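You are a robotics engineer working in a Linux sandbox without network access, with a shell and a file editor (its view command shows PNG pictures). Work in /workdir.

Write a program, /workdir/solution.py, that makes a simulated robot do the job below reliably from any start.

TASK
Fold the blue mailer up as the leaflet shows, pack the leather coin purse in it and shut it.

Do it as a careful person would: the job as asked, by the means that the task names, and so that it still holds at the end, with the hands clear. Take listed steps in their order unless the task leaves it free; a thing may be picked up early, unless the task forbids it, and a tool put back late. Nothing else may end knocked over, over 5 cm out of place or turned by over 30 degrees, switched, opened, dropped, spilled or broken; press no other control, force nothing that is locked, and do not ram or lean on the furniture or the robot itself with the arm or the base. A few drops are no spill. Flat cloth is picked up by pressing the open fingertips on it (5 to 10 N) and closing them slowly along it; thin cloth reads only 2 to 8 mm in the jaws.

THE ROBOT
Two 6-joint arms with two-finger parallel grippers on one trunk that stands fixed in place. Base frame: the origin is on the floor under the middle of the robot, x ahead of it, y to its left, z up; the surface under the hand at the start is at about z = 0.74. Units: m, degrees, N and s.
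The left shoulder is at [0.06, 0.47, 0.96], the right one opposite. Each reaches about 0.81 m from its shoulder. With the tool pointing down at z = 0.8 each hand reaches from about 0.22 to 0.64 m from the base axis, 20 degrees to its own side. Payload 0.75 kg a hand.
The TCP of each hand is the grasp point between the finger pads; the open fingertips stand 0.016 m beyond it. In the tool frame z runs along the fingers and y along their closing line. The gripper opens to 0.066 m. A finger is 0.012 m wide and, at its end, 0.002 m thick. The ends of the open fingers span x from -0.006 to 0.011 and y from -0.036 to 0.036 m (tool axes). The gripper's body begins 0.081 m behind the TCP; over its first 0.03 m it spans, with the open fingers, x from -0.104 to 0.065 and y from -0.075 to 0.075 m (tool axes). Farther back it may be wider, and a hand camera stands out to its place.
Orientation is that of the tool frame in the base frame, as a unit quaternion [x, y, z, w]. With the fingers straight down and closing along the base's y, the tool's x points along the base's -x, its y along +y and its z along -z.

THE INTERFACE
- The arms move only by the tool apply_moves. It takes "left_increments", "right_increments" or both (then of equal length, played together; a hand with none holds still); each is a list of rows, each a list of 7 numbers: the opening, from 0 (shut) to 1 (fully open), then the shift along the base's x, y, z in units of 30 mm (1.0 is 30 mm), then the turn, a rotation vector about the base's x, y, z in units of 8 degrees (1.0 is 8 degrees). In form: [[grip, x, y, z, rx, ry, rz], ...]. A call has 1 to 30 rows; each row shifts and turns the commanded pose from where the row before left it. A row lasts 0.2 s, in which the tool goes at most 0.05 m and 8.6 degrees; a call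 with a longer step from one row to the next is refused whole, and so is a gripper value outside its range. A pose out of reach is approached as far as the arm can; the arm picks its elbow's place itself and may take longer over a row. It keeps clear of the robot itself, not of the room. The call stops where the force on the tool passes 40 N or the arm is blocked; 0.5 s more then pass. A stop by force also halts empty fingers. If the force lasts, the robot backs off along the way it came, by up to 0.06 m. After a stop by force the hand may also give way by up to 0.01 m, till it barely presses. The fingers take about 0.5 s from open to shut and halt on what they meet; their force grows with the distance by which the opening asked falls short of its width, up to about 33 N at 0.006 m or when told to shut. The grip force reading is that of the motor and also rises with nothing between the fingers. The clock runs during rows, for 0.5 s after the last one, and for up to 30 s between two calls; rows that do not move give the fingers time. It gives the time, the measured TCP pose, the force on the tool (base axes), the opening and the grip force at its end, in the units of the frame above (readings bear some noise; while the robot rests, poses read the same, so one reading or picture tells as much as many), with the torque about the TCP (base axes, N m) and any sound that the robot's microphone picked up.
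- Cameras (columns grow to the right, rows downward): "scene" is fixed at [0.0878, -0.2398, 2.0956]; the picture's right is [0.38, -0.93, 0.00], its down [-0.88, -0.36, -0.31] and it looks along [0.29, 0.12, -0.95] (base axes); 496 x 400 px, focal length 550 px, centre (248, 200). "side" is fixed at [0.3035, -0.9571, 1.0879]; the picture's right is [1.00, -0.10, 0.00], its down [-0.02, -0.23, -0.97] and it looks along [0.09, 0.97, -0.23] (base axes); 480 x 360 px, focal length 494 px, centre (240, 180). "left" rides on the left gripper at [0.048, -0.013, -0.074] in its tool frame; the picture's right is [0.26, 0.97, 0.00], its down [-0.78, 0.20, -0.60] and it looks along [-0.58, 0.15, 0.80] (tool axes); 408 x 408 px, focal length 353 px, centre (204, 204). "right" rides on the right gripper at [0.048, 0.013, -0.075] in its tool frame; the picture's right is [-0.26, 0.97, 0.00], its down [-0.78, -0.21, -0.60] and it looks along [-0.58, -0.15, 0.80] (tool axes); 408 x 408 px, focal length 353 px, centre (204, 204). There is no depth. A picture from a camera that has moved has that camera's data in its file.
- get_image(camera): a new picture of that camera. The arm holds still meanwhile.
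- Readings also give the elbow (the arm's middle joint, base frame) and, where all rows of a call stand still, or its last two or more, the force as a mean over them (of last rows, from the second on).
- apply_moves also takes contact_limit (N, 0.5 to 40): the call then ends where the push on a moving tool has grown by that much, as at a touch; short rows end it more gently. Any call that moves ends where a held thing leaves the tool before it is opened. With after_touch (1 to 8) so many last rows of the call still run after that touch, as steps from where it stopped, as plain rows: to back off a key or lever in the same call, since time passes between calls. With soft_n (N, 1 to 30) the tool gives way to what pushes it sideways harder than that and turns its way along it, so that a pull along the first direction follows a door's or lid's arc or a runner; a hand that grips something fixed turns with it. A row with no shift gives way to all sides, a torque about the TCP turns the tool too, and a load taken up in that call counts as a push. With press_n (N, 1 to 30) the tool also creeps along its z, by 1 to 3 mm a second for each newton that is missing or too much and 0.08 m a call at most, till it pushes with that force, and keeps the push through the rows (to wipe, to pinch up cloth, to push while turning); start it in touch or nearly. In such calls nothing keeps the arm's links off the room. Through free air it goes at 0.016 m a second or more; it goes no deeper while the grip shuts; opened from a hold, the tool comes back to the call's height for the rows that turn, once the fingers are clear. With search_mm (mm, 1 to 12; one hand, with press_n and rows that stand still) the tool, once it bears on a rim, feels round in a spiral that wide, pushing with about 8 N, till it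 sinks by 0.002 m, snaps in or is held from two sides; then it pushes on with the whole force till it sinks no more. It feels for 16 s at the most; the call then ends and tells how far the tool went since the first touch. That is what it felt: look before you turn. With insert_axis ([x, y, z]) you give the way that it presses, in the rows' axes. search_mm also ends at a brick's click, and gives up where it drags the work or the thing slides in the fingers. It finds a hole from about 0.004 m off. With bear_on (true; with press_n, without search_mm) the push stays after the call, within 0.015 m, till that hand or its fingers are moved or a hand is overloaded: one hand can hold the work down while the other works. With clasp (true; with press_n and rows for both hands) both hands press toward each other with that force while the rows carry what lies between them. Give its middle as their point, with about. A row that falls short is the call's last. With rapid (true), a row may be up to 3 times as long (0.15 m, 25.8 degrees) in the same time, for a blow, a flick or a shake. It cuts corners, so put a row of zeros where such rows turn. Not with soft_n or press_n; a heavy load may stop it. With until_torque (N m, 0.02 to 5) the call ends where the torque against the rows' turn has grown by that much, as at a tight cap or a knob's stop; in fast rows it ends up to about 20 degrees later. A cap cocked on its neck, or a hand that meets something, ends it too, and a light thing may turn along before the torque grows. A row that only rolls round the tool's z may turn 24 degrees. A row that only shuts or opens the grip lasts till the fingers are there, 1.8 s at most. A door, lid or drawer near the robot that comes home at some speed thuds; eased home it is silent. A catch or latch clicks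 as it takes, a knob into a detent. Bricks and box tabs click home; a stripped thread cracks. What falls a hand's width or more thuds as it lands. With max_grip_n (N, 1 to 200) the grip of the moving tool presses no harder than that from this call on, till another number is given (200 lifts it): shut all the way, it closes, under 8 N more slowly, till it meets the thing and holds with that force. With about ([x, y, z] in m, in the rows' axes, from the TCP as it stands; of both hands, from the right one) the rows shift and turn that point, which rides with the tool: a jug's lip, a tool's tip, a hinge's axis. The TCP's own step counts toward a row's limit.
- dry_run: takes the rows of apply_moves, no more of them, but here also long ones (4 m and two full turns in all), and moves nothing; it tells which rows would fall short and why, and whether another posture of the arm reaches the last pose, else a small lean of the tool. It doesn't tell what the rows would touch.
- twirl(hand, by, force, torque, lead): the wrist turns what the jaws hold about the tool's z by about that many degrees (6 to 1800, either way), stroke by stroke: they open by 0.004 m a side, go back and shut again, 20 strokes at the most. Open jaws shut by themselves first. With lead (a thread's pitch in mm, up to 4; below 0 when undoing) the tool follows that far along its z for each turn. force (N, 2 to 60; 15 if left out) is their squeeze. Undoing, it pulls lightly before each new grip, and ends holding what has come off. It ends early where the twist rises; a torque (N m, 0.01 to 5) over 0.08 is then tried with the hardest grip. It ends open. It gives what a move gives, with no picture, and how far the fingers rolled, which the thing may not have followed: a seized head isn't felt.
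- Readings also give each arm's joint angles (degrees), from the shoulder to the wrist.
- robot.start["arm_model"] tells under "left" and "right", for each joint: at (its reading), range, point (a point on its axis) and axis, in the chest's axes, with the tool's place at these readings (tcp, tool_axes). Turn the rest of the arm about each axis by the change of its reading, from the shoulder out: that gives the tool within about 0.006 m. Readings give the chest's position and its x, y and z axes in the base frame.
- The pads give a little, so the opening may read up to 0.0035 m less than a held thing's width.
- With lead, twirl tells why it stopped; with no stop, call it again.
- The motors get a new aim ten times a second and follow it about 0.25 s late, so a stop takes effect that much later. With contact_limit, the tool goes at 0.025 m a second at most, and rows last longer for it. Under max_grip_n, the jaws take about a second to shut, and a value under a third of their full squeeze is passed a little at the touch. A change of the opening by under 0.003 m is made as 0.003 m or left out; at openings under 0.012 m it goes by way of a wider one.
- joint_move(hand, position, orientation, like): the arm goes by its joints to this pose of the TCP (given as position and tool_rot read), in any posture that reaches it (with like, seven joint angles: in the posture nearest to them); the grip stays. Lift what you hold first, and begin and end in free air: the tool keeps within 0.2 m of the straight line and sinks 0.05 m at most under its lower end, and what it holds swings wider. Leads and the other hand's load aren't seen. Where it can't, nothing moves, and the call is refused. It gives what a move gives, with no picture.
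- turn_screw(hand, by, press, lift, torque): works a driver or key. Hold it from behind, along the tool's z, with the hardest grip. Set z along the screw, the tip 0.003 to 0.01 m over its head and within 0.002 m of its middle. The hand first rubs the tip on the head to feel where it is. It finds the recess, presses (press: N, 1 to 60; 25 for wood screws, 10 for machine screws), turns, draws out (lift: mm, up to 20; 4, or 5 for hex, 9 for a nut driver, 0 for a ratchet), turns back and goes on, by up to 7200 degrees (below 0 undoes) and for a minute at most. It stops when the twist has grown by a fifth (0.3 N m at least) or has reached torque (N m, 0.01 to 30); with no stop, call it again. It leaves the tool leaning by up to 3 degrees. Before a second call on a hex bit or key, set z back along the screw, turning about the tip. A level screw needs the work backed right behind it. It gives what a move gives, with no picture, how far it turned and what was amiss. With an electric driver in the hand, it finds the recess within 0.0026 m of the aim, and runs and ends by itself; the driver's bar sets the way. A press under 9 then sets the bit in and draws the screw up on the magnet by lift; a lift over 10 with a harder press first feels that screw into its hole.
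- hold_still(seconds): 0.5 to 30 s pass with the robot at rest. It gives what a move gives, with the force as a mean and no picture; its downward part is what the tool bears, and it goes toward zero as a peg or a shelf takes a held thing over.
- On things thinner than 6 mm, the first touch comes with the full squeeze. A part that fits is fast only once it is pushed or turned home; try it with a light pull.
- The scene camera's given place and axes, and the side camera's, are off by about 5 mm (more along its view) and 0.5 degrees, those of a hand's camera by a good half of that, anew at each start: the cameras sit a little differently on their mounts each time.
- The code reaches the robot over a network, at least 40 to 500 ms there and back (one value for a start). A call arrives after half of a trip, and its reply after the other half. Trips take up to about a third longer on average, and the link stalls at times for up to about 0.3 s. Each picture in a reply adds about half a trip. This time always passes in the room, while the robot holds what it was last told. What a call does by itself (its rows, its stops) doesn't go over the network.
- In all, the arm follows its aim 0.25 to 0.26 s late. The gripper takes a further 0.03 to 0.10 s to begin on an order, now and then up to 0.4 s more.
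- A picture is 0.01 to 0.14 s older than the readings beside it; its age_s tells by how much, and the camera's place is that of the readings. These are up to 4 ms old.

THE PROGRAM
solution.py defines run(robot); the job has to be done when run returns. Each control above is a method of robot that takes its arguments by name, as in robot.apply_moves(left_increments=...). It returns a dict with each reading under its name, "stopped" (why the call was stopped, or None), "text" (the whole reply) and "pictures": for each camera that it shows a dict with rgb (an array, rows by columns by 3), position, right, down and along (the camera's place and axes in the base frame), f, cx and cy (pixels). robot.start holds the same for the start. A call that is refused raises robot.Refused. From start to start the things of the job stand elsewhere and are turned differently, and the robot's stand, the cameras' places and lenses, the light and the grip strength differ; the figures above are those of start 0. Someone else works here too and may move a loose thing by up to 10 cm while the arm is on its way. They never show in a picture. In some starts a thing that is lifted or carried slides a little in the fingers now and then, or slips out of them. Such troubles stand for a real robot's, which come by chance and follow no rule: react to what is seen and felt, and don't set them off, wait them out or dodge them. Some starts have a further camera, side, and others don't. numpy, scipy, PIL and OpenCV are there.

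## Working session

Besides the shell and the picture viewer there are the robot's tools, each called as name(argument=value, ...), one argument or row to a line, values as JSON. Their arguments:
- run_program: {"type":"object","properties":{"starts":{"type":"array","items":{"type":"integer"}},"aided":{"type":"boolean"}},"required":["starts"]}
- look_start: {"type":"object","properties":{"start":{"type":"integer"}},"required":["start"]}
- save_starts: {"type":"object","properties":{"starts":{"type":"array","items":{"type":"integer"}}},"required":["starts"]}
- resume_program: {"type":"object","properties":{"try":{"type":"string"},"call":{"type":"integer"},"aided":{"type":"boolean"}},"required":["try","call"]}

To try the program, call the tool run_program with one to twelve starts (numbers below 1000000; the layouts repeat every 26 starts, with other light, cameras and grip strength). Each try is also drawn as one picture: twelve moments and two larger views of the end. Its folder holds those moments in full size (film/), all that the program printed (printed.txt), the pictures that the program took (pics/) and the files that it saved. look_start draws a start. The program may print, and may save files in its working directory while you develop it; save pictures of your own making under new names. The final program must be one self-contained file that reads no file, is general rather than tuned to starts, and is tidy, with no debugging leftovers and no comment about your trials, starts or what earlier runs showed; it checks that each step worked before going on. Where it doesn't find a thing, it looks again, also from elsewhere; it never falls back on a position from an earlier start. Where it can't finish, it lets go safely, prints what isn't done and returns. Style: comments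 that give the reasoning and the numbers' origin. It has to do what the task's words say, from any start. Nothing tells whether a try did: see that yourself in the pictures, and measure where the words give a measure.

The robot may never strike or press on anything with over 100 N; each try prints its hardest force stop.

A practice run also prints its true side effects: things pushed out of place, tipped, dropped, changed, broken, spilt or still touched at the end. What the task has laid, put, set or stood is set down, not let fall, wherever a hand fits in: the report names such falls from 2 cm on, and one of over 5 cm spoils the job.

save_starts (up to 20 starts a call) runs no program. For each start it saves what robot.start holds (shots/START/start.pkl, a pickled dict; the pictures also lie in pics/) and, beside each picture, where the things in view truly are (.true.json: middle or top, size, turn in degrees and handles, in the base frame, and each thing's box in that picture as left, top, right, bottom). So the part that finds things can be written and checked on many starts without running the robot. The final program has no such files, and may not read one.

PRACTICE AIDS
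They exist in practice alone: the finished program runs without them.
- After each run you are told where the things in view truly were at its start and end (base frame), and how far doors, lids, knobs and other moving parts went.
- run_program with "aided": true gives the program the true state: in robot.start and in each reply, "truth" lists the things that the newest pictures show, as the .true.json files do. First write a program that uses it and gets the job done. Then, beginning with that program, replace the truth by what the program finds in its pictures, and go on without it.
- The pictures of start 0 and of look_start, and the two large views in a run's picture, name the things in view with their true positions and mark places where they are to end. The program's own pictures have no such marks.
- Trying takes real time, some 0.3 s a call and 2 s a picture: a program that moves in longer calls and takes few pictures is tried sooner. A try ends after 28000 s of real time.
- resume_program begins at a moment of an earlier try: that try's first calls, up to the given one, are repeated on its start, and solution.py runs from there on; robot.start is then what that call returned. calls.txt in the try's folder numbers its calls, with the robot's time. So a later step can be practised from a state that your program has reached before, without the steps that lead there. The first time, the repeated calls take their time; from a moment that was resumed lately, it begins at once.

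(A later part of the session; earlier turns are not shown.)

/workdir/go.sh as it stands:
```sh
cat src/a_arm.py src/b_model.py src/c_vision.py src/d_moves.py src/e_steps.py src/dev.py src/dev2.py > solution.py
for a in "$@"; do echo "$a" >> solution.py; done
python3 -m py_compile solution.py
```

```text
truly, at the start (base frame, m): blue mailer middle [0.384, 0.115, 0.741], turned -116.0 degrees; leather coin purse middle [0.515, -0.164, 0.752], turned 33.0 degrees; blue mailer inside top [0.387, 0.113, 0.742], turned -116.0 degrees; blue mailer left outer wall middle [0.432, 0.215, 0.741], turned to -0.0 degrees (shut 90.0, open 0.0); blue mailer front wall middle [0.317, 0.147, 0.741], turned to 0.0 degrees (shut 90.0, open 0.0); blue mailer left front ear middle [0.364, 0.242, 0.741], turned to -0.0 degrees (shut 90.0, open 0.0); blue mailer left wall top middle [0.444, 0.238, 0.741], turned to -0.0 degrees (shut 90.0, open 0.0); blue mailer back wall middle [0.451, 0.082, 0.741], turned to -0.0 degrees (shut 90.0, open 0.0); blue mailer left back ear middle [0.496, 0.178, 0.741], turned to 0.0 degrees (shut 90.0, open 0.0); blue mailer left inner wall middle [0.455, 0.262, 0.741], turned to 0.0 degrees (shut 90.0, open 0.0); blue mailer right front ear middle [0.271, 0.051, 0.741], turned to -0.0 degrees (shut 90.0, open 0.0); blue mailer right outer wall middle [0.335, 0.015, 0.741], turned to -0.0 degrees (shut 90.0, open 0.0); blue mailer lid middle [0.517, 0.05, 0.741], turned to -0.0 degrees (shut 90.0, open 0.0); blue mailer left lid wing middle [0.56, 0.134, 0.741], turned to 0.0 degrees (shut 90.0, open 0.0); blue mailer right back ear middle [0.403, -0.013, 0.741], turned to 0.0 degrees (shut 90.0, open 0.0); blue mailer right wall top middle [0.323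, -0.009, 0.741], turned to 0.0 degrees (shut 90.0, open 0.0)
truly, at the end (base frame, m): blue mailer middle [0.412, 0.003, 0.741], turned -89.0 degrees; leather coin purse middle [0.414, 0.003, 0.754], turned 91.0 degrees; blue mailer inside top [0.416, 0.003, 0.742], turned -89.0 degrees; blue mailer left wall top middle [0.41, 0.087, 0.789], turned to 90.7 degrees (shut 90.0, open 0.0); blue mailer right wall top middle [0.414, -0.082, 0.789], turned to 90.4 degrees (shut 90.0, open 0.0); blue mailer left front ear middle [0.38, 0.086, 0.764], turned to 89.4 degrees (shut 90.0, open 0.0); blue mailer right front ear middle [0.384, -0.082, 0.764], turned to 89.4 degrees (shut 90.0, open 0.0); blue mailer left outer wall middle [0.41, 0.09, 0.765], turned to 89.4 degrees (shut 90.0, open 0.0); blue mailer right outer wall middle [0.414, -0.085, 0.765], turned to 89.4 degrees (shut 90.0, open 0.0); blue mailer left inner wall middle [0.41, 0.084, 0.766], turned to 88.4 degrees (shut 90.0, open 0.0); blue mailer left lid wing middle [0.41, 0.078, 0.77], turned to 96.2 degrees (shut 90.0, open 0.0); blue mailer right inner wall middle [0.414, -0.079, 0.766], turned to 88.8 degrees (shut 90.0, open 0.0); blue mailer right lid wing middle [0.413, -0.074, 0.77], turned to 93.5 degrees (shut 90.0, open 0.0); blue mailer left back ear middle [0.439, 0.088, 0.763], turned to 89.4 degrees (shut 90.0, open 0.0); blue mailer right back ear middle [0.443, -0.081, 0.763], turned to 89.4 degrees (shut 90.0, open 0.0); blue mailer lid middle [0.412, 0.003, 0.787], turned to 91.2 degrees (shut 90.0, open 0.0)
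truly, parts that move: blue mailer left outer wall turns from 90 (shut) to 0 (open) degrees: -0 at the start, -0 to 90.5 on the way, 89.4 at the end; blue mailer front wall turns from 90 (shut) to 0 (open) degrees: 0 at the start, 0 to 144.6 on the way, 89.2 at the end; blue mailer left front ear turns from 90 (shut) to 0 (open) degrees: -0 at the start, -13.2 to 145.1 on the way, 89.4 at the end; blue mailer left wall top turns from 90 (shut) to 0 (open) degrees: -0 at the start, -0.1 to 100.2 on the way, 90.7 at the end; blue mailer back wall turns from 90 (shut) to 0 (open) degrees: -0 at the start, -0 to 91.6 on the way, 89.7 at the end; blue mailer left back ear turns from 90 (shut) to 0 (open) degrees: 0 at the start, -11.1 to 149.5 on the way, 89.4 at the end; blue mailer left inner wall turns from 90 (shut) to 0 (open) degrees: 0 at the start, -1.1 to 108.1 on the way, 88.4 at the end; blue mailer right front ear turns from 90 (shut) to 0 (open) degrees: -0 at the start, -13.2 to 149 on the way, 89.4 at the end
The mailer is folded, packed and shut.

start 2639: the program ran to its end; ended at 1113 s after 512 calls; force stops 0; side effects: none; picture: runs/095_start2639/film.png
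truly, at the start (base frame, m): blue mailer middle [0.418, 0.1, 0.741], turned -73.0 degrees; leather coin purse middle [0.492, -0.118, 0.752], turned 21.0 degrees; blue mailer inside top [0.422, 0.101, 0.742], turned -73.0 degrees; blue mailer left wall top middle [0.377, 0.231, 0.741], turned to -0.0 degrees (shut 90.0, open 0.0); blue mailer left outer wall middle [0.385, 0.206, 0.741], turned to -0.0 degrees (shut 90.0, open 0.0); blue mailer left inner wall middle [0.37, 0.256, 0.741], turned to 0.0 degrees (shut 90.0, open 0.0); blue mailer left front ear middle [0.316, 0.18, 0.741], turned to -0.0 degrees (shut 90.0, open 0.0); blue mailer left back ear middle [0.457, 0.223, 0.741], turned to 0.0 degrees (shut 90.0, open 0.0); blue mailer right front ear middle [0.379, -0.023, 0.741], turned to -0.0 degrees (shut 90.0, open 0.0); blue mailer front wall middle [0.346, 0.078, 0.741], turned to 0.0 degrees (shut 90.0, open 0.0); blue mailer back wall middle [0.49, 0.122, 0.741], turned to -0.0 degrees (shut 90.0, open 0.0); blue mailer left lid wing middle [0.534, 0.234, 0.741], turned to 0.0 degrees (shut 90.0, open 0.0); blue mailer right outer wall middle [0.45, -0.006, 0.741], turned to -0.0 degrees (shut 90.0, open 0.0); blue mailer right wall top middle [0.458, -0.032, 0.741], turned to -0.0 degrees (shut 90.0, open 0.0); blue mailer right inner wall middle [0.466, -0.057, 0.741], turned to 0.0 degrees (shut 90.0, open 0.0); blue mailer lid middle [0.56, 0.143, 0.741], turned to -0.0 degrees (shut 90.0, open 0.0)
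truly, at the end (base frame, m): blue mailer middle [0.415, -0.008, 0.741], turned -85.0 degrees; leather coin purse middle [0.416, -0.006, 0.754], turned 94.0 degrees; blue mailer inside top [0.419, -0.008, 0.742], turned -85.0 degrees; blue mailer left wall top middle [0.408, 0.076, 0.789], turned to 94.6 degrees (shut 90.0, open 0.0); blue mailer left front ear middle [0.378, 0.073, 0.764], turned to 89.4 degrees (shut 90.0, open 0.0); blue mailer left outer wall middle [0.408, 0.079, 0.765], turned to 89.4 degrees (shut 90.0, open 0.0); blue mailer right wall top middle [0.421, -0.093, 0.789], turned to 90.0 degrees (shut 90.0, open 0.0); blue mailer left inner wall middle [0.408, 0.073, 0.765], turned to 84.5 degrees (shut 90.0, open 0.0); blue mailer right front ear middle [0.392, -0.095, 0.764], turned to 89.4 degrees (shut 90.0, open 0.0); blue mailer left lid wing middle [0.408, 0.067, 0.77], turned to 94.7 degrees (shut 90.0, open 0.0); blue mailer left back ear middle [0.437, 0.078, 0.763], turned to 89.4 degrees (shut 90.0, open 0.0); blue mailer right outer wall middle [0.421, -0.095, 0.765], turned to 89.4 degrees (shut 90.0, open 0.0); blue mailer right inner wall middle [0.421, -0.089, 0.766], turned to 89.1 degrees (shut 90.0, open 0.0); blue mailer right lid wing middle [0.42, -0.085, 0.769], turned to 90.6 degrees (shut 90.0, open 0.0); blue mailer right back ear middle [0.45, -0.09, 0.763], turned to 89.4 degrees (shut 90.0, open 0.0); blue mailer lid middle [0.415, -0.008, 0.787], turned to 91.4 degrees (shut 90.0, open 0.0)
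truly, parts that move: blue mailer left wall top turns from 90 (shut) to 0 (open) degrees: -0 at the start, -0.6 to 100 on the way, 94.6 at the end; blue mailer left outer wall turns from 90 (shut) to 0 (open) degrees: -0 at the start, -0 to 90.6 on the way, 89.4 at the end; blue mailer left inner wall turns from 90 (shut) to 0 (open) degrees: 0 at the start, -0.5 to 110 on the way, 84.5 at the end; blue mailer left front ear turns from 90 (shut) to 0 (open) degrees: -0 at the start, -13.8 to 150.6 on the way, 89.4 at the end; blue mailer left back ear turns from 90 (shut) to 0 (open) degrees: 0 at the start, -11.8 to 151.6 on the way, 89.4 at the end; blue mailer right front ear turns from 90 (shut) to 0 (open) degrees: -0 at the start, -13.8 to 146.5 on the way, 89.4 at the end; blue mailer front wall turns from 90 (shut) to 0 (open) degrees: 0 at the start, 0 to 144.9 on the way, 89.4 at the end; blue mailer back wall turns from 90 (shut) to 0 (open) degrees: -0 at the start, -0 to 91.6 on the way, 89.7 at the end
The mailer is folded, packed and shut.

start 2641: the program ran to its end; ended at 1250 s after 511 calls; force stops 0; side effects: none; picture: runs/095_start2641/film.png
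truly, at the start (base frame, m): blue mailer middle [0.32, -0.019, 0.741], turned -35.0 degrees; leather coin purse middle [0.449, -0.275, 0.752], turned 31.0 degrees; blue mailer inside top [0.323, -0.016, 0.742], turned -35.0 degrees; blue mailer right front ear middle [0.364, -0.141, 0.741], turned to -0.0 degrees (shut 90.0, open 0.0); blue mailer right wall top middle [0.433, -0.099, 0.741], turned to -0.0 degrees (shut 90.0, open 0.0); blue mailer right inner wall middle [0.454, -0.114, 0.741], turned to 0.0 degrees (shut 90.0, open 0.0); blue mailer right outer wall middle [0.411, -0.084, 0.741], turned to -0.0 degrees (shut 90.0, open 0.0); blue mailer front wall middle [0.277, -0.08, 0.741], turned to 0.0 degrees (shut 90.0, open 0.0); blue mailer left back ear middle [0.276, 0.102, 0.741], turned to 0.0 degrees (shut 90.0, open 0.0); blue mailer left outer wall middle [0.23, 0.045, 0.741], turned to -0.0 degrees (shut 90.0, open 0.0); blue mailer left wall top middle [0.208, 0.06, 0.741], turned to 0.0 degrees (shut 90.0, open 0.0); blue mailer back wall middle [0.364, 0.042, 0.741], turned to -0.0 degrees (shut 90.0, open 0.0); blue mailer left inner wall middle [0.187, 0.075, 0.741], turned to 0.0 degrees (shut 90.0, open 0.0); blue mailer left lid wing middle [0.33, 0.158, 0.741], turned to 0.0 degrees (shut 90.0, open 0.0); blue mailer left front ear middle [0.191, -0.018, 0.741], turned to -0.0 degrees (shut 90.0, open 0.0); blue mailer lid middle [0.406, 0.102, 0.741], turned to -0.0 degrees (shut 90.0, open 0.0)
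truly, at the end (base frame, m): blue mailer middle [0.406, 0.008, 0.741], turned -86.0 degrees; leather coin purse middle [0.409, 0.013, 0.754], turned 94.0 degrees; blue mailer inside top [0.41, 0.008, 0.742], turned -86.0 degrees; blue mailer left wall top middle [0.4, 0.092, 0.789], turned to 91.4 degrees (shut 90.0, open 0.0); blue mailer right wall top middle [0.412, -0.077, 0.789], turned to 95.2 degrees (shut 90.0, open 0.0); blue mailer left front ear middle [0.37, 0.09, 0.764], turned to 89.4 degrees (shut 90.0, open 0.0); blue mailer left outer wall middle [0.399, 0.095, 0.765], turned to 89.4 degrees (shut 90.0, open 0.0); blue mailer right front ear middle [0.383, -0.079, 0.764], turned to 89.4 degrees (shut 90.0, open 0.0); blue mailer left inner wall middle [0.4, 0.089, 0.766], turned to 87.7 degrees (shut 90.0, open 0.0); blue mailer left lid wing middle [0.4, 0.084, 0.77], turned to 93.8 degrees (shut 90.0, open 0.0); blue mailer right outer wall middle [0.413, -0.079, 0.765], turned to 89.4 degrees (shut 90.0, open 0.0); blue mailer right inner wall middle [0.412, -0.073, 0.765], turned to 83.9 degrees (shut 90.0, open 0.0); blue mailer left back ear middle [0.428, 0.094, 0.763], turned to 89.4 degrees (shut 90.0, open 0.0); blue mailer right lid wing middle [0.411, -0.069, 0.769], turned to 91.4 degrees (shut 90.0, open 0.0); blue mailer right back ear middle [0.441, -0.074, 0.763], turned to 89.4 degrees (shut 90.0, open 0.0); blue mailer lid middle [0.407, 0.008, 0.787], turned to 91.4 degrees (shut 90.0, open 0.0)
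truly, parts that move: blue mailer right front ear turns from 90 (shut) to 0 (open) degrees: -0 at the start, -11.1 to 143.3 on the way, 89.4 at the end; blue mailer right wall top turns from 90 (shut) to 0 (open) degrees: -0 at the start, -0.1 to 101.3 on the way, 95.2 at the end; blue mailer right inner wall turns from 90 (shut) to 0 (open) degrees: 0 at the start, 0 to 109.1 on the way, 83.9 at the end; blue mailer right outer wall turns from 90 (shut) to 0 (open) degrees: -0 at the start, -0.1 to 90.5 on the way, 89.4 at the end; blue mailer front wall turns from 90 (shut) to 0 (open) degrees: 0 at the start, 0 to 143.6 on the way, 89.4 at the end; blue mailer left back ear turns from 90 (shut) to 0 (open) degrees: 0 at the start, -11.6 to 151.5 on the way, 89.4 at the end; blue mailer left outer wall turns from 90 (shut) to 0 (open) degrees: -0 at the start, -0 to 90.5 on the way, 89.4 at the end; blue mailer left wall top turns from 90 (shut) to 0 (open) degrees: 0 at the start, -0.1 to 100.9 on the way, 91.4 at the end
The mailer is folded, packed and shut.

start 2643: the program ran to its end; ended at 1209 s after 502 calls; force stops 0; side effects: none; picture: runs/095_start2643/film.png
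truly, at the start (base frame, m): blue mailer middle [0.351, 0.014, 0.741], turned -87.0 degrees; leather coin purse middle [0.529, -0.206, 0.752], turned -82.0 degrees; blue mailer inside top [0.355, 0.014, 0.742], turned -87.0 degrees; blue mailer left back ear middle [0.418, 0.124, 0.741], turned to 0.0 degrees (shut 90.0, open 0.0); blue mailer left wall top middle [0.343, 0.151, 0.741], turned to 0.0 degrees (shut 90.0, open 0.0); blue mailer left outer wall middle [0.345, 0.125, 0.741], turned to -0.0 degrees (shut 90.0, open 0.0); blue mailer left inner wall middle [0.342, 0.177, 0.741], turned to 0.0 degrees (shut 90.0, open 0.0); blue mailer left lid wing middle [0.496, 0.116, 0.741], turned to 0.0 degrees (shut 90.0, open 0.0); blue mailer left front ear middle [0.272, 0.116, 0.741], turned to -0.0 degrees (shut 90.0, open 0.0); blue mailer back wall middle [0.426, 0.018, 0.741], turned to -0.0 degrees (shut 90.0, open 0.0); blue mailer right inner wall middle [0.36, -0.149, 0.741], turned to 0.0 degrees (shut 90.0, open 0.0); blue mailer lid middle [0.499, 0.022, 0.741], turned to -0.0 degrees (shut 90.0, open 0.0); blue mailer right wall top middle [0.358, -0.124, 0.741], turned to 0.0 degrees (shut 90.0, open 0.0); blue mailer front wall middle [0.276, 0.01, 0.741], turned to -0.0 degrees (shut 90.0, open 0.0); blue mailer right back ear middle [0.43, -0.088, 0.741], turned to 0.0 degrees (shut 90.0, open 0.0); blue mailer right outer wall middle [0.357, -0.097, 0.741], turned to -0.0 degrees (shut 90.0, open 0.0)
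truly, at the end (base frame, m): blue mailer middle [0.409, -0.012, 0.741], turned -87.0 degrees; leather coin purse middle [0.409, -0.008, 0.754], turned -88.0 degrees; blue mailer inside top [0.413, -0.012, 0.742], turned -87.0 degrees; blue mailer left wall top middle [0.404, 0.072, 0.789], turned to 87.1 degrees (shut 90.0, open 0.0); blue mailer left front ear middle [0.375, 0.07, 0.764], turned to 89.4 degrees (shut 90.0, open 0.0); blue mailer right wall top middle [0.414, -0.096, 0.789], turned to 87.4 degrees (shut 90.0, open 0.0); blue mailer left outer wall middle [0.404, 0.075, 0.765], turned to 89.4 degrees (shut 90.0, open 0.0); blue mailer right front ear middle [0.384, -0.098, 0.764], turned to 89.4 degrees (shut 90.0, open 0.0); blue mailer left inner wall middle [0.404, 0.069, 0.766], turned to 92.0 degrees (shut 90.0, open 0.0); blue mailer left lid wing middle [0.404, 0.063, 0.77], turned to 95.9 degrees (shut 90.0, open 0.0); blue mailer right outer wall middle [0.414, -0.099, 0.765], turned to 89.4 degrees (shut 90.0, open 0.0); blue mailer left back ear middle [0.433, 0.074, 0.763], turned to 89.4 degrees (shut 90.0, open 0.0); blue mailer right inner wall middle [0.414, -0.093, 0.766], turned to 91.7 degrees (shut 90.0, open 0.0); blue mailer right lid wing middle [0.413, -0.088, 0.77], turned to 93.7 degrees (shut 90.0, open 0.0); blue mailer right back ear middle [0.443, -0.095, 0.763], turned to 89.4 degrees (shut 90.0, open 0.0); blue mailer lid middle [0.409, -0.012, 0.787], turned to 91.4 degrees (shut 90.0, open 0.0)
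truly, parts that move: blue mailer left back ear turns from 90 (shut) to 0 (open) degrees: 0 at the start, -8.5 to 148.4 on the way, 89.4 at the end; blue mailer left wall top turns from 90 (shut) to 0 (open) degrees: 0 at the start, -0.2 to 100.2 on the way, 87.1 at the end; blue mailer left outer wall turns from 90 (shut) to 0 (open) degrees: -0 at the start, -0 to 90.5 on the way, 89.4 at the end; blue mailer left inner wall turns from 90 (shut) to 0 (open) degrees: 0 at the start, -1.5 to 109.5 on the way, 92 at the end; blue mailer left lid wing turns from 90 (shut) to 0 (open) degrees: 0 at the start, 0 to 160.9 on the way, 95.9 at the end; blue mailer left front ear turns from 90 (shut) to 0 (open) degrees: -0 at the start, -10.7 to 144.4 on the way, 89.4 at the end; blue mailer back wall turns from 90 (shut) to 0 (open) degrees: -0 at the start, -0 to 91.6 on the way, 89.5 at the end; blue mailer right inner wall turns from 90 (shut) to 0 (open) degrees: 0 at the start, 0 to 109.4 on the way, 91.7 at the end
The mailer is folded, packed and shut.

start 2644: the program ran to its end; ended at 1279 s after 514 calls; force stops 0; side effects: none; picture: runs/095_start2644/film.png
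truly, at the start (base frame, m): blue mailer middle [0.368, 0.188, 0.741], turned -119.0 degrees; leather coin purse middle [0.51, -0.087, 0.752], turned -119.0 degrees; blue mailer inside top [0.372, 0.186, 0.742], turned -119.0 degrees; blue mailer left inner wall middle [0.447, 0.331, 0.741], turned to 0.0 degrees (shut 90.0, open 0.0); blue mailer left front ear middle [0.355, 0.316, 0.741], turned to -0.0 degrees (shut 90.0, open 0.0); blue mailer left wall top middle [0.435, 0.308, 0.741], turned to -0.0 degrees (shut 90.0, open 0.0); blue mailer left outer wall middle [0.422, 0.285, 0.741], turned to -0.0 degrees (shut 90.0, open 0.0); blue mailer left back ear middle [0.484, 0.245, 0.741], turned to 0.0 degrees (shut 90.0, open 0.0); blue mailer front wall middle [0.303, 0.224, 0.741], turned to 0.0 degrees (shut 90.0, open 0.0); blue mailer right inner wall middle [0.29, 0.045, 0.741], turned to 0.0 degrees (shut 90.0, open 0.0); blue mailer right back ear middle [0.382, 0.059, 0.741], turned to 0.0 degrees (shut 90.0, open 0.0); blue mailer right wall top middle [0.302, 0.067, 0.741], turned to -0.0 degrees (shut 90.0, open 0.0); blue mailer right lid wing middle [0.455, 0.033, 0.741], turned to 0.0 degrees (shut 90.0, open 0.0); blue mailer right outer wall middle [0.315, 0.09, 0.741], turned to -0.0 degrees (shut 90.0, open 0.0); blue mailer back wall middle [0.434, 0.152, 0.741], turned to -0.0 degrees (shut 90.0, open 0.0); blue mailer left lid wing middle [0.545, 0.198, 0.741], turned to 0.0 degrees (shut 90.0, open 0.0)
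truly, at the end (base frame, m): blue mailer middle [0.404, 0.008, 0.741], turned -91.0 degrees; leather coin purse middle [0.405, 0.0, 0.754], turned -91.0 degrees; blue mailer inside top [0.408, 0.008, 0.742], turned -91.0 degrees; blue mailer right wall top middle [0.402, -0.076, 0.789], turned to 94.4 degrees (shut 90.0, open 0.0); blue mailer left wall top middle [0.406, 0.093, 0.789], turned to 93.1 degrees (shut 90.0, open 0.0); blue mailer left front ear middle [0.377, 0.093, 0.764], turned to 89.4 degrees (shut 90.0, open 0.0); blue mailer right outer wall middle [0.402, -0.079, 0.765], turned to 89.4 degrees (shut 90.0, open 0.0); blue mailer right inner wall middle [0.402, -0.073, 0.765], turned to 84.8 degrees (shut 90.0, open 0.0); blue mailer left outer wall middle [0.406, 0.095, 0.765], turned to 89.4 degrees (shut 90.0, open 0.0); blue mailer right lid wing middle [0.402, -0.068, 0.77], turned to 93.3 degrees (shut 90.0, open 0.0); blue mailer left inner wall middle [0.406, 0.089, 0.765], turned to 86.0 degrees (shut 90.0, open 0.0); blue mailer left lid wing middle [0.405, 0.084, 0.77], turned to 95.1 degrees (shut 90.0, open 0.0); blue mailer right back ear middle [0.431, -0.077, 0.763], turned to 89.4 degrees (shut 90.0, open 0.0); blue mailer left back ear middle [0.435, 0.092, 0.763], turned to 89.4 degrees (shut 90.0, open 0.0); blue mailer lid middle [0.404, 0.008, 0.787], turned to 91.2 degrees (shut 90.0, open 0.0); blue mailer front wall middle [0.352, 0.009, 0.765], turned to 89.3 degrees (shut 90.0, open 0.0)
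truly, parts that move: blue mailer left inner wall turns from 90 (shut) to 0 (open) degrees: 0 at the start, -0.2 to 108.2 on the way, 86 at the end; blue mailer left front ear turns from 90 (shut) to 0 (open) degrees: -0 at the start, -12.5 to 147.6 on the way, 89.4 at the end; blue mailer left wall top turns from 90 (shut) to 0 (open) degrees: -0 at the start, -0.3 to 100.3 on the way, 93.1 at the end; blue mailer left outer wall turns from 90 (shut) to 0 (open) degrees: -0 at the start, -0 to 90.5 on the way, 89.4 at the end; blue mailer left back ear turns from 90 (shut) to 0 (open) degrees: 0 at the start, -10.9 to 152.9 on the way, 89.4 at the end; blue mailer front wall turns from 90 (shut) to 0 (open) degrees: 0 at the start, 0 to 144.3 on the way, 89.3 at the end; blue mailer right inner wall turns from 90 (shut) to 0 (open) degrees: 0 at the start, 0 to 109 on the way, 84.8 at the end; blue mailer right back ear turns from 90 (shut) to 0 (open) degrees: 0 at the start, -10.9 to 147.8 on the way, 89.4 at the end
The mailer is folded, packed and shut.

start 2646: the program ran to its end; ended at 1241 s after 526 calls; force stops 1, the hardest at 40 N; side effects: none; picture: runs/095_start2646/film.png
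truly, at the start (base frame, m): blue mailer middle [0.383, 0.063, 0.741], turned -94.0 degrees; leather coin purse middle [0.456, -0.198, 0.752], turned 50.0 degrees; blue mailer inside top [0.387, 0.063, 0.742], turned -94.0 degrees; blue mailer right inner wall middle [0.371, -0.1, 0.741], turned to 0.0 degrees (shut 90.0, open 0.0); blue mailer right wall top middle [0.372, -0.074, 0.741], turned to 0.0 degrees (shut 90.0, open 0.0); blue mailer right outer wall middle [0.375, -0.047, 0.741], turned to -0.0 degrees (shut 90.0, open 0.0); blue mailer right back ear middle [0.448, -0.048, 0.741], turned to 0.0 degrees (shut 90.0, open 0.0); blue mailer right front ear middle [0.302, -0.037, 0.741], turned to -0.0 degrees (shut 90.0, open 0.0); blue mailer right lid wing middle [0.526, -0.042, 0.741], turned to 0.0 degrees (shut 90.0, open 0.0); blue mailer back wall middle [0.458, 0.058, 0.741], turned to -0.0 degrees (shut 90.0, open 0.0); blue mailer front wall middle [0.309, 0.069, 0.741], turned to 0.0 degrees (shut 90.0, open 0.0); blue mailer left front ear middle [0.318, 0.175, 0.741], turned to -0.0 degrees (shut 90.0, open 0.0); blue mailer left outer wall middle [0.391, 0.174, 0.741], turned to -0.0 degrees (shut 90.0, open 0.0); blue mailer left wall top middle [0.394, 0.201, 0.741], turned to -0.0 degrees (shut 90.0, open 0.0); blue mailer lid middle [0.531, 0.052, 0.741], turned to -0.0 degrees (shut 90.0, open 0.0); blue mailer left inner wall middle [0.395, 0.226, 0.741], turned to 0.0 degrees (shut 90.0, open 0.0)
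truly, at the end (base frame, m): blue mailer middle [0.407, 0.001, 0.741], turned -86.0 degrees; leather coin purse middle [0.409, -0.001, 0.754], turned 94.0 degrees; blue mailer inside top [0.411, 0.001, 0.742], turned -86.0 degrees; blue mailer left wall top middle [0.401, 0.085, 0.789], turned to 90.5 degrees (shut 90.0, open 0.0); blue mailer right wall top middle [0.413, -0.084, 0.788], turned to 95.4 degrees (shut 90.0, open 0.0); blue mailer left front ear middle [0.371, 0.083, 0.764], turned to 89.4 degrees (shut 90.0, open 0.0); blue mailer left outer wall middle [0.401, 0.088, 0.765], turned to 89.4 degrees (shut 90.0, open 0.0); blue mailer right front ear middle [0.384, -0.086, 0.764], turned to 89.4 degrees (shut 90.0, open 0.0); blue mailer left inner wall middle [0.401, 0.082, 0.766], turned to 88.6 degrees (shut 90.0, open 0.0); blue mailer left lid wing middle [0.401, 0.077, 0.769], turned to 92.9 degrees (shut 90.0, open 0.0); blue mailer right outer wall middle [0.413, -0.086, 0.765], turned to 89.4 degrees (shut 90.0, open 0.0); blue mailer right inner wall middle [0.413, -0.08, 0.765], turned to 83.7 degrees (shut 90.0, open 0.0); blue mailer left back ear middle [0.43, 0.087, 0.763], turned to 89.4 degrees (shut 90.0, open 0.0); blue mailer right lid wing middle [0.412, -0.076, 0.769], turned to 90.9 degrees (shut 90.0, open 0.0); blue mailer right back ear middle [0.442, -0.081, 0.763], turned to 89.4 degrees (shut 90.0, open 0.0); blue mailer lid middle [0.407, 0.001, 0.787], turned to 91.4 degrees (shut 90.0, open 0.0)
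truly, parts that move: blue mailer right inner wall turns from 90 (shut) to 0 (open) degrees: 0 at the start, 0 to 107.9 on the way, 83.7 at the end; blue mailer right wall top turns from 90 (shut) to 0 (open) degrees: 0 at the start, -0.1 to 101.2 on the way, 95.4 at the end; blue mailer right outer wall turns from 90 (shut) to 0 (open) degrees: -0 at the start, -0.1 to 90.5 on the way, 89.4 at the end; blue mailer right back ear turns from 90 (shut) to 0 (open) degrees: 0 at the start, -11.7 to 146.7 on the way, 89.4 at the end; blue mailer right front ear turns from 90 (shut) to 0 (open) degrees: -0 at the start, -13.3 to 153.4 on the way, 89.4 at the end; blue mailer right lid wing turns from 90 (shut) to 0 (open) degrees: 0 at the start, -12.8 to 158.2 on the way, 90.9 at the end; blue mailer back wall turns from 90 (shut) to 0 (open) degrees: -0 at the start, -0 to 91.6 on the way, 89.9 at the end; blue mailer front wall turns from 90 (shut) to 0 (open) degrees: 0 at the start, 0 to 144.7 on the way, 89.5 at the end
While getting the lid off the table: the move was stopped in row 3 (right hand): the force on the tool passed its limit at 40 N (the readings are from after the stop); the commanded pose is now the measured one
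The mailer is folded, packed and shut.

start 2647: the program ran to its end; ended at 1094 s after 508 calls; force stops 0; side effects: none; picture: runs/095_start2647/film.png
truly, at the start (base frame, m): blue mailer middle [0.407, 0.065, 0.741], turned -110.0 degrees; leather coin purse middle [0.43, -0.26, 0.752], turned -58.0 degrees; blue mailer inside top [0.411, 0.064, 0.742], turned -110.0 degrees; blue mailer right inner wall middle [0.351, -0.088, 0.741], turned to 0.0 degrees (shut 90.0, open 0.0); blue mailer front wall middle [0.336, 0.091, 0.741], turned to 0.0 degrees (shut 90.0, open 0.0); blue mailer left front ear middle [0.374, 0.19, 0.741], turned to -0.0 degrees (shut 90.0, open 0.0); blue mailer right wall top middle [0.36, -0.064, 0.741], turned to -0.0 degrees (shut 90.0, open 0.0); blue mailer right back ear middle [0.44, -0.059, 0.741], turned to 0.0 degrees (shut 90.0, open 0.0); blue mailer left outer wall middle [0.444, 0.17, 0.741], turned to -0.0 degrees (shut 90.0, open 0.0); blue mailer right outer wall middle [0.369, -0.039, 0.741], turned to -0.0 degrees (shut 90.0, open 0.0); blue mailer left wall top middle [0.453, 0.195, 0.741], turned to -0.0 degrees (shut 90.0, open 0.0); blue mailer right front ear middle [0.302, -0.01, 0.741], turned to -0.0 degrees (shut 90.0, open 0.0); blue mailer left inner wall middle [0.462, 0.219, 0.741], turned to 0.0 degrees (shut 90.0, open 0.0); blue mailer right lid wing middle [0.516, -0.074, 0.741], turned to 0.0 degrees (shut 90.0, open 0.0); blue mailer back wall middle [0.477, 0.04, 0.741], turned to -0.0 degrees (shut 90.0, open 0.0); blue mailer left back ear middle [0.512, 0.14, 0.741], turned to 0.0 degrees (shut 90.0, open 0.0)
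truly, at the end (base frame, m): blue mailer middle [0.414, 0.0, 0.741], turned -86.0 degrees; leather coin purse middle [0.417, -0.002, 0.754], turned -86.0 degrees; blue mailer inside top [0.418, 0.0, 0.742], turned -86.0 degrees; blue mailer left wall top middle [0.407, 0.084, 0.789], turned to 90.2 degrees (shut 90.0, open 0.0); blue mailer left front ear middle [0.378, 0.081, 0.764], turned to 89.4 degrees (shut 90.0, open 0.0); blue mailer left outer wall middle [0.407, 0.087, 0.765], turned to 89.4 degrees (shut 90.0, open 0.0); blue mailer right wall top middle [0.42, -0.085, 0.788], turned to 95.3 degrees (shut 90.0, open 0.0); blue mailer left inner wall middle [0.408, 0.08, 0.766], turned to 88.9 degrees (shut 90.0, open 0.0); blue mailer right front ear middle [0.391, -0.087, 0.764], turned to 89.4 degrees (shut 90.0, open 0.0); blue mailer left lid wing middle [0.408, 0.075, 0.77], turned to 94.7 degrees (shut 90.0, open 0.0); blue mailer right outer wall middle [0.42, -0.088, 0.765], turned to 89.4 degrees (shut 90.0, open 0.0); blue mailer left back ear middle [0.436, 0.086, 0.763], turned to 89.4 degrees (shut 90.0, open 0.0); blue mailer right inner wall middle [0.42, -0.081, 0.765], turned to 83.8 degrees (shut 90.0, open 0.0); blue mailer right lid wing middle [0.419, -0.077, 0.77], turned to 90.2 degrees (shut 90.0, open 0.0); blue mailer right back ear middle [0.449, -0.082, 0.763], turned to 89.4 degrees (shut 90.0, open 0.0); blue mailer lid middle [0.414, 0.0, 0.787], turned to 91.3 degrees (shut 90.0, open 0.0)
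truly, parts that move: blue mailer right inner wall turns from 90 (shut) to 0 (open) degrees: 0 at the start, 0 to 107.9 on the way, 83.8 at the end; blue mailer front wall turns from 90 (shut) to 0 (open) degrees: 0 at the start, 0 to 144.6 on the way, 89.4 at the end; blue mailer left front ear turns from 90 (shut) to 0 (open) degrees: -0 at the start, -13.2 to 147.4 on the way, 89.4 at the end; blue mailer right wall top turns from 90 (shut) to 0 (open) degrees: -0 at the start, -0.1 to 101.1 on the way, 95.3 at the end; blue mailer right back ear turns from 90 (shut) to 0 (open) degrees: 0 at the start, -10.9 to 148.8 on the way, 89.4 at the end; blue mailer left outer wall turns from 90 (shut) to 0 (open) degrees: -0 at the start, -0 to 90.5 on the way, 89.4 at the end; blue mailer right outer wall turns from 90 (shut) to 0 (open) degrees: -0 at the start, -0.1 to 90.7 on the way, 89.4 at the end; blue mailer left wall top turns from 90 (shut) to 0 (open) degrees: -0 at the start, -0.4 to 101.4 on the way, 90.2 at the end
The mailer is folded, packed and shut.
```

```bash
cd /workdir; for s in 2635 2646; do grep -n -i -B4 -A3 "stop" runs/095_start$s/calls.txt | cut -c1-220 | head -24; echo; done; head -3 runs/095_start2635/calls.txt | cut -c1-200; cat hf.py
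```

```text
1 0.9 s joint_move
2 2.0 s joint_move
3 6.8 s apply_moves
import pickle,sys,glob,re,numpy as np
def load(name):
    L=[]
    with open(name,'rb') as f:
        while True:
            try: L.append(pickle.load(f))
            except EOFError: return L
lim=float(sys.argv[1])
for d in sorted(sum([glob.glob('runs/'+a) for a in sys.argv[2:]],[])):
    try: txt=open(d+'/out.txt').read()
    except: continue
    tags={};step={}
    for l in txt.split('\n'):
        w=l.split()
        if len(w)>2 and w[0].isdigit():
            if w[1]=='=====': step[int(w[0])]=w[2]
            elif w[1] not in('TEXT','look'): tags[int(w[0])]=w[1]
    out=[];k='-'
    for n,name,kw,r in load(d+'/log.pkl')[1:]:
        k=step.get(n-1,k)
        for h in('left','right'):
            if name!='get_image' and h+'_wrist_force' in r:
                F=np.linalg.norm(r[h+'_wrist_force'])
                if F>lim: out.append(f"#{k}:{n}{h[0]}{'' if h+'_increments' in kw else '*'}{tags.get(n,'')}={F:.0f}")
    print(d[5:],' '.join(out))
```

```bash
cd /workdir; for f in runs/0[6-9]*/out.txt; do sed -n '/===== 1 /,/===== 2 /p' $f | grep -m1 "hold r" | sed -E "s/^[0-9]+ hold r //; s/ w[0-9.]+ g.*\|/ |/" | sed "s|^|${f:5:14} |"; done | cut -c1-130 | tail -40
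```

```text
063_start0/out at [-41.5  -6.6   2.6] err [-1.5 -0.6  1.6] F [ 4. -4. 26.] w0.0  | 325 36 -92.1 
063_start12/ou at [-42.2  -6.4   3.5] err [-2.2 -0.4  2.5] F [-4.  1. 23.] w0.0  | 332 42 -85.9 
063_start3/out at [-42.3  -5.4   4.7] err [-2.3  0.6  3.7] F [-11.   7.  19.] w0.0  | 373 76 -90.6 
063_start8/out at [-42.9  -4.8   4.4] err [-2.9  1.2  3.4] F [-6.  2. 23.] w0.0  | 275 46 -91.9 
064_start1/out at [-43.   -5.5   4.8] err [-3.   0.5  3.8] F [-10.   7.  23.] w0.0  | 329 51 -89.0 
064_start10/ou at [-42.3  -5.4   5.7] err [-2.3  0.6  4.7] F [-6.  1. 27.] w0.0  | 325 48 -90.5 
064_start11/ou at [-42.1  -5.    3.7] err [-2.1  1.   2.7] F [-1. -2. 23.] w0.0  | 330 54 -93.7 
064_start14/ou at [-43.   -6.1   4.8] err [-3.  -0.1  3.8] F [-5.  1. 22.] w0.0  | 324 44 -89.9 
064_start2/out at [-44.   -5.9   4.6] err [-4.   0.1  3.6] F [-8.  2. 20.] w0.0  | 297 51 -94.5 
064_start4/out at [-42.6  -6.2   4.9] err [-2.6 -0.2  3.9] F [-3.  2. 23.] w0.0  | 313 58 -92.5 
064_start6/out at [-41.8  -7.    4.8] err [-1.8 -1.   3.8] F [-11.   7.  19.] w0.0  | 324 42 -90.0 
064_start7/out at [-42.6  -6.1   4.2] err [-2.6 -0.1  3.2] F [ 3. -3. 28.] w0.0  | 321 42 -91.7 
069_start15/ou at [-43.6  -5.5   4.5] err [-3.6  0.5  3.5] F [ 3. -0. 30.] | 322 37 -87.1 
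069_start16/ou at [-43.3  -4.7   5.3] err [-3.3  1.3  4.3] F [-10.   4.  21.] | 314 56 -88.6 
069_start19/ou at [-42.5  -7.1   3.8] err [-2.5 -1.1  2.8] F [ 3.  0. 24.] | 326 52 -92.8 
069_start2/out at [-43.7  -5.5   4.6] err [-3.7  0.5  3.6] F [-7.  3. 21.] | 297 50 -94.3 
069_start22/ou at [-42.3  -4.7   3.5] err [-2.3  1.3  2.5] F [-12.   8.  19.] | 327 57 -92.2 
069_start23/ou at [-42.6  -5.1   4.9] err [-2.6  0.9  3.9] F [-1.  0. 26.] | 328 43 -88.2 
069_start24/ou at [-43.1  -8.4   4.1] err [-3.1 -2.4  3.1] F [-9.  4. 23.] | 322 44 -91.7 
069_start25/ou at [-42.3  -5.1   3.2] err [-2.3  0.9  2.2] F [-7.  6. 23.] | 323 40 -90.6 
069_start4/out at [-41.8  -6.2   4.9] err [-1.8 -0.2  3.9] F [-0.  0. 24.] | 312 59 -92.6 
077_start2609/ at [-43.5  -6.5   4.9] err [-3.5 -0.5  3.9] F [ 4. -2. 30.] | 322 42 -89.5 
077_start2613/ at [-43.8  -5.5   4.4] err [-3.8  0.5  3.4] F [ 4. -4. 31.] | 339 50 -86.7 
077_start2621/ at [-43.1  -5.6   3.9] err [-3.1  0.4  2.9] F [-3.  1. 22.] | 334 48 -93.6 
085_start2991/ at [-41.8  -5.    4.7] err [-1.8  1.   3.7] F [-4.  3. 23.] | 329 50 -89.0 
085_start2994/ at [-43.   -4.6   4.6] err [-3.   1.4  3.6] F [-10.   4.  21.] | 312 60 -93.1 
085_start2996/ at [-42.9  -5.5   5. ] err [-2.9  0.5  4. ] F [-0.  2. 28.] | 325 44 -90.4 
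085_start2998/ at [-42.8  -6.1   4.3] err [-2.8 -0.1  3.3] F [ 2. -1. 28.] | 277 45 -91.6 
085_start3002/ at [-43.6  -6.7   4.1] err [-3.6 -0.7  3.1] F [-4. -0. 24.] | 335 42 -84.7 
085_start3004/ at [-43.5  -6.5   5.4] err [-3.5 -0.5  4.4] F [-16.   7.  19.] | 325 46 -90.2 
085_start3006/ at [-43.8  -6.1   4.4] err [-3.8 -0.1  3.4] F [-17.   8.  21.] | 311 57 -88.7 
085_start3011/ at [-42.5  -4.9   3.7] err [-2.5  1.1  2.7] F [-1.  0. 26.] | 325 42 -91.3 
090_start2991/ at [-42.1  -5.5   4.9] err [-2.1  0.5  3.9] F [-3. -0. 23.] | 329 50 -89.0 
090_start2992/ at [-42.4  -5.6   4.6] err [-2.4  0.4  3.6] F [ 5. -3. 30.] | 302 50 -92.3 
090_start2996/ at [-43.5  -4.4   5.1] err [-3.5  1.6  4.1] F [-3.  3. 26.] | 325 46 -90.3 
090_start3000/ at [-43.2  -4.9   5.5] err [-3.2  1.1  4.5] F [-5.  3. 24.] | 324 50 -90.2 
090_start3006/ at [-42.7  -6.5   4.1] err [-2.7 -0.5  3.1] F [-11.   5.  20.] | 311 55 -89.0 
092_start3009/ at [-42.1  -6.6   4.3] err [-2.1 -0.6  3.3] F [-2. -0. 20.] | 327 57 -93.5 
092_start3012/ at [-42.2  -5.9   4. ] err [-2.2  0.1  3. ] F [-8.  3. 20.] | 324 52 -91.6 
092_start3014/ at [-41.6  -5.3   3.7] err [-1.6  0.7  2.7] F [-7.  4. 23.] | 320 38 -90.6 
```

```bash
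cd /workdir; sh go.sh "UNTIL=2" "RESCUE=False"
```

```text
(no output)
```

run_program(
  starts=[2635,2646],
  aided=true,
)

```text
start 2635: the program ran to its end; ended at 239 s after 116 calls; force stops 0; side effects: none; picture: runs/096_start2635/film.png
truly, at the start (base frame, m): blue mailer middle [0.394, 0.106, 0.741], turned -79.0 degrees; leather coin purse middle [0.502, -0.195, 0.752], turned -26.0 degrees; blue mailer inside top [0.398, 0.106, 0.742], turned -79.0 degrees; blue mailer left outer wall middle [0.373, 0.215, 0.741], turned to -0.0 degrees (shut 90.0, open 0.0); blue mailer left wall top middle [0.368, 0.241, 0.741], turned to -0.0 degrees (shut 90.0, open 0.0); blue mailer left back ear middle [0.446, 0.224, 0.741], turned to 0.0 degrees (shut 90.0, open 0.0); blue mailer left inner wall middle [0.363, 0.266, 0.741], turned to 0.0 degrees (shut 90.0, open 0.0); blue mailer left front ear middle [0.302, 0.196, 0.741], turned to -0.0 degrees (shut 90.0, open 0.0); blue mailer back wall middle [0.468, 0.12, 0.741], turned to -0.0 degrees (shut 90.0, open 0.0); blue mailer left lid wing middle [0.524, 0.227, 0.741], turned to 0.0 degrees (shut 90.0, open 0.0); blue mailer front wall middle [0.321, 0.091, 0.741], turned to 0.0 degrees (shut 90.0, open 0.0); blue mailer lid middle [0.54, 0.134, 0.741], turned to -0.0 degrees (shut 90.0, open 0.0); blue mailer right back ear middle [0.487, 0.015, 0.741], turned to 0.0 degrees (shut 90.0, open 0.0); blue mailer right outer wall middle [0.416, -0.003, 0.741], turned to -0.0 degrees (shut 90.0, open 0.0); blue mailer tuck flap middle [0.609, 0.147, 0.741], turned to -0.0 degrees (shut 90.0, open 0.0); blue mailer right front ear middle [0.343, -0.013, 0.741], turned to -0.0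 degrees (shut 90.0, open 0.0)
truly, at the end (base frame, m): blue mailer middle [0.319, 0.04, 0.741], turned -90.0 degrees; leather coin purse middle [0.496, -0.339, 0.752], turned -89.0 degrees; blue mailer inside top [0.323, 0.04, 0.742], turned -90.0 degrees; blue mailer right inner wall middle [0.32, -0.123, 0.741], turned to 0.1 degrees (shut 90.0, open 0.0); blue mailer left inner wall middle [0.318, 0.203, 0.741], turned to 0.1 degrees (shut 90.0, open 0.0); blue mailer right wall top middle [0.32, -0.098, 0.741], turned to -0.1 degrees (shut 90.0, open 0.0); blue mailer left wall top middle [0.318, 0.178, 0.741], turned to -0.1 degrees (shut 90.0, open 0.0); blue mailer right back ear middle [0.39, -0.066, 0.751], turned to 0.0 degrees (shut 90.0, open 0.0); blue mailer right lid wing middle [0.457, -0.054, 0.789], turned to 0.0 degrees (shut 90.0, open 0.0); blue mailer left back ear middle [0.389, 0.147, 0.751], turned to 0.0 degrees (shut 90.0, open 0.0); blue mailer left lid wing middle [0.456, 0.135, 0.789], turned to 1.4 degrees (shut 90.0, open 0.0); blue mailer right outer wall middle [0.319, -0.071, 0.741], turned to 0.0 degrees (shut 90.0, open 0.0); blue mailer left outer wall middle [0.318, 0.151, 0.741], turned to 0.0 degrees (shut 90.0, open 0.0); blue mailer right front ear middle [0.246, -0.067, 0.741], turned to 0.0 degrees (shut 90.0, open 0.0); blue mailer left front ear middle [0.245, 0.146, 0.741], turned to 0.0 degrees (shut 90.0, open 0.0); blue mailer lid middle [0.455, 0.041, 0.788], turned to 3.5 degrees (shut 90.0, open 0.0)
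truly, parts that move: blue mailer left outer wall turns from 90 (shut) to 0 (open) degrees: -0 at the start, -0 to -0 on the way, 0 at the end; blue mailer left wall top turns from 90 (shut) to 0 (open) degrees: -0 at the start, -0.2 to -0 on the way, -0.1 at the end; blue mailer left back ear turns from 90 (shut) to 0 (open) degrees: 0 at the start, 0 to 0 on the way, 0 at the end; blue mailer left inner wall turns from 90 (shut) to 0 (open) degrees: 0 at the start, 0 to 0.2 on the way, 0.1 at the end; blue mailer left front ear turns from 90 (shut) to 0 (open) degrees: -0 at the start, -0 to -0 on the way, 0 at the end; blue mailer back wall turns from 90 (shut) to 0 (open) degrees: -0 at the start, -0 to 58.8 on the way, 27 at the end; blue mailer left lid wing turns from 90 (shut) to 0 (open) degrees: 0 at the start, 0 to 4.3 on the way, 1.4 at the end; blue mailer front wall turns from 90 (shut) to 0 (open) degrees: 0 at the start, 0 to 0 on the way, 0 at the end

start 2646: the program ran to its end; ended at 253 s after 129 calls; force stops 1, the hardest at 40 N; side effects: none; picture: runs/096_start2646/film.png
truly, at the start (base frame, m): blue mailer middle [0.383, 0.063, 0.741], turned -94.0 degrees; leather coin purse middle [0.456, -0.198, 0.752], turned 50.0 degrees; blue mailer inside top [0.387, 0.063, 0.742], turned -94.0 degrees; blue mailer right inner wall middle [0.371, -0.1, 0.741], turned to 0.0 degrees (shut 90.0, open 0.0); blue mailer right wall top middle [0.372, -0.074, 0.741], turned to 0.0 degrees (shut 90.0, open 0.0); blue mailer right outer wall middle [0.375, -0.047, 0.741], turned to -0.0 degrees (shut 90.0, open 0.0); blue mailer right back ear middle [0.448, -0.048, 0.741], turned to 0.0 degrees (shut 90.0, open 0.0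); blue mailer right front ear middle [0.302, -0.037, 0.741], turned to -0.0 degrees (shut 90.0, open 0.0); blue mailer right lid wing middle [0.526, -0.042, 0.741], turned to 0.0 degrees (shut 90.0, open 0.0); blue mailer back wall middle [0.458, 0.058, 0.741], turned to -0.0 degrees (shut 90.0, open 0.0); blue mailer front wall middle [0.309, 0.069, 0.741], turned to 0.0 degrees (shut 90.0, open 0.0); blue mailer left front ear middle [0.318, 0.175, 0.741], turned to -0.0 degrees (shut 90.0, open 0.0); blue mailer left outer wall middle [0.391, 0.174, 0.741], turned to -0.0 degrees (shut 90.0, open 0.0); blue mailer left wall top middle [0.394, 0.201, 0.741], turned to -0.0 degrees (shut 90.0, open 0.0); blue mailer lid middle [0.531, 0.052, 0.741], turned to -0.0 degrees (shut 90.0, open 0.0); blue mailer left inner wall middle [0.395, 0.226, 0.741], turned to 0.0 degrees (shut 90.0, open 0.0)
truly, at the end (base frame, m): blue mailer middle [0.32, 0.04, 0.741], turned -89.0 degrees; leather coin purse middle [0.503, -0.342, 0.752], turned 89.0 degrees; blue mailer inside top [0.324, 0.04, 0.742], turned -89.0 degrees; blue mailer right inner wall middle [0.321, -0.123, 0.741], turned to 0.1 degrees (shut 90.0, open 0.0); blue mailer left inner wall middle [0.318, 0.203, 0.741], turned to 0.1 degrees (shut 90.0, open 0.0); blue mailer right wall top middle [0.321, -0.098, 0.741], turned to -0.1 degrees (shut 90.0, open 0.0); blue mailer right back ear middle [0.392, -0.065, 0.752], turned to 0.0 degrees (shut 90.0, open 0.0); blue mailer left wall top middle [0.318, 0.178, 0.741], turned to -0.1 degrees (shut 90.0, open 0.0); blue mailer right lid wing middle [0.46, -0.053, 0.787], turned to 0.1 degrees (shut 90.0, open 0.0); blue mailer left back ear middle [0.39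, 0.147, 0.752], turned to 0.0 degrees (shut 90.0, open 0.0); blue mailer right outer wall middle [0.321, -0.071, 0.741], turned to 0.0 degrees (shut 90.0, open 0.0); blue mailer left lid wing middle [0.457, 0.136, 0.788], turned to 1.4 degrees (shut 90.0, open 0.0); blue mailer left outer wall middle [0.319, 0.151, 0.741], turned to 0.1 degrees (shut 90.0, open 0.0); blue mailer right front ear middle [0.247, -0.067, 0.741], turned to 0.0 degrees (shut 90.0, open 0.0); blue mailer left front ear middle [0.245, 0.145, 0.741], turned to 0.0 degrees (shut 90.0, open 0.0); blue mailer lid middle [0.457, 0.041, 0.787], turned to 0.5 degrees (shut 90.0, open 0.0)
truly, parts that move: blue mailer right inner wall turns from 90 (shut) to 0 (open) degrees: 0 at the start, 0 to 0.1 on the way, 0.1 at the end; blue mailer right wall top turns from 90 (shut) to 0 (open) degrees: 0 at the start, -0.1 to 0 on the way, -0.1 at the end; blue mailer right outer wall turns from 90 (shut) to 0 (open) degrees: -0 at the start, -0 to 0.1 on the way, 0 at the end; blue mailer right back ear turns from 90 (shut) to 0 (open) degrees: 0 at the start, 0 to 0 on the way, 0 at the end; blue mailer right front ear turns from 90 (shut) to 0 (open) degrees: -0 at the start, -0 to -0 on the way, 0 at the end; blue mailer right lid wing turns from 90 (shut) to 0 (open) degrees: 0 at the start, 0 to 0.1 on the way, 0.1 at the end; blue mailer back wall turns from 90 (shut) to 0 (open) degrees: -0 at the start, -0 to 60.5 on the way, 27.6 at the end; blue mailer front wall turns from 90 (shut) to 0 (open) degrees: 0 at the start, 0 to 0 on the way, 0 at the end
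While getting the lid off the table: the move was stopped in row 3 (right hand): the force on the tool passed its limit at 40 N (the readings are from after the stop); the commanded pose is now the measured one
```

```bash
cd /workdir; cp bak/solution_final_094.py solution.py; for d in runs/096*; do echo $d; sed -n '/===== 1 /,$p' $d/out.txt | cut -c1-200; done; python3 hf.py 28 '096*'
```

```text
runs/096_start2635
73 ===== 1 the lid off the table t=144
77 slid l at [-103.7  -73.9    2.5] err [ 3.4 -0.3  1.5] F [-9. -1. 16.] w0.0 g26  | 344 53 -88.0 
77 slid r at [ 197.8 -134.3    2.4] err [ 0.8 -0.7  1.4] F [-9. 14.  2.] w0.0 g23  | 344 53 -88.0 
82 look [ 0.1  0.2 -0.1]  |  3.5s
86 slid l at [-141.4  -36.1    2.5] err [ 0.7 -2.3  1.5] F [2. 8. 3.] w0.0 g26  | 324 41 -89.6 
86 slid r at [170.  -46.3   2.4] err [ 2.2 -2.4  1.4] F [-8. 12.  3.] w0.0 g24  | 324 41 -89.6 
91 look [-0.   0.1 -0. ]  |  1.7s
94 hold r at [-42.7  -5.4   4.5] err [-2.7  0.6  3.5] F [ 0. -1. 25.] w0.0 g25  | 325 43 -89.7 
96 look [ 0.1  0.6 -0.2]  |  1.2s
100 engaged l at [-73.1 157.8   5.9] err [-0.1  0.1  1.7] F [-1.  9. -7.] w65.9 g0  | 325 43 -89.6 
101 peeled l at [-68.9 127.6  74.4] err [ 4.2 -9.  -3.1] F [ 7. 11. -5.] w65.9 g0 back=3 | 325 43 -89.6 
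107 engaged l at [-70.8 157.5   9. ] err [ 2.2 -0.   4.8] F [ 5. 19. -6.] w65.9 g1  | 324 42 -89.7 
109 peeled l at [-73.7  70.9 126.6] err [-0.6  2.7  2.7] F [ 5. 10. -2.] w65.9 g0 back=59 LW=4 lid=14 | 324 42 -89.8 
116 look [-0.2  0.1 -0.1]  | back=27? LW=1 lid=4 6.0s
116 ===== END t=237
runs/096_start2646
72 ===== 1 the lid off the table t=137
76 slid l at [-128.4  -88.3    1.8] err [-2.2 -1.   0.8] F [ 3. 11.  3.] w0.0 g26  | 326 42 -90.2 
76 slid r at [184.4 -63.    2.7] err [ 1.7 -0.8  1.7] F [-9. 10.  5.] w0.0 g25  | 326 42 -90.2 
81 look [ 0.3 -0.3  0. ]  |  1.6s
84 hold r at [-43.   -5.1   4.1] err [-3.   0.9  3.1] F [ 2. -2. 25.] w0.0 g25  | 326 43 -90.4 
86 look [ 0.1  0.2 -0. ]  |  1.1s
90 engaged l at [-74.1 158.2   5.7] err [-1.1  0.5  1. ] F [-0. 15. -7.] w66.0 g0  | 326 44 -90.1 
91 peeled l at [-73.9 138.2  75.5] err [-0.8  0.5 -0.4] F [ 5. 17. -5.] w66.0 g1 back=21 LW=4 lid=15 | 326 44 -90.1 
97 TEXT ['stopped in row 3 (right hand): the force on the tool passed its limit at 40 N (the readings are from after the stop); the commanded pose is now the measured one']
97 MISHAP the move was stopped in row 3 (right hand): the force on the tool passed its limit at 40 N (the readings are from after the stop); the commanded pose is now the measured one 
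111 look [ 0.4 -0.2  0. ]  | back=4 LW=1 lid=-0? 2.3s
114 hold r at [-42.9  -5.7   4.3] err [-2.9  0.3  3.3] F [-9.  4. 22.] w0.0 g26  | 321 44 -89.7 
116 look [ 0.4  0.  -0.1]  |  1.2s
120 engaged l at [-71.4 158.4   6.6] err [1.7 0.9 2.2] F [ 4. 19. -6.] w66.0 g0  | 321 43 -89.9 
122 peeled l at [-73.4  73.4 126.4] err [-0.3  1.4  2.9] F [ 7. 11. -3.] w66.0 g0 back=60 LW=4 lid=11 | 321 43 -89.9 
129 look [ 0.5 -0.1 -0. ]  | back=28? LW=1 lid=0 6.2s
129 ===== END t=251
096_start2635 
096_start2646 #1:90r*engaged=29 #1:91r*peeled=28 #1:94r*=29
```

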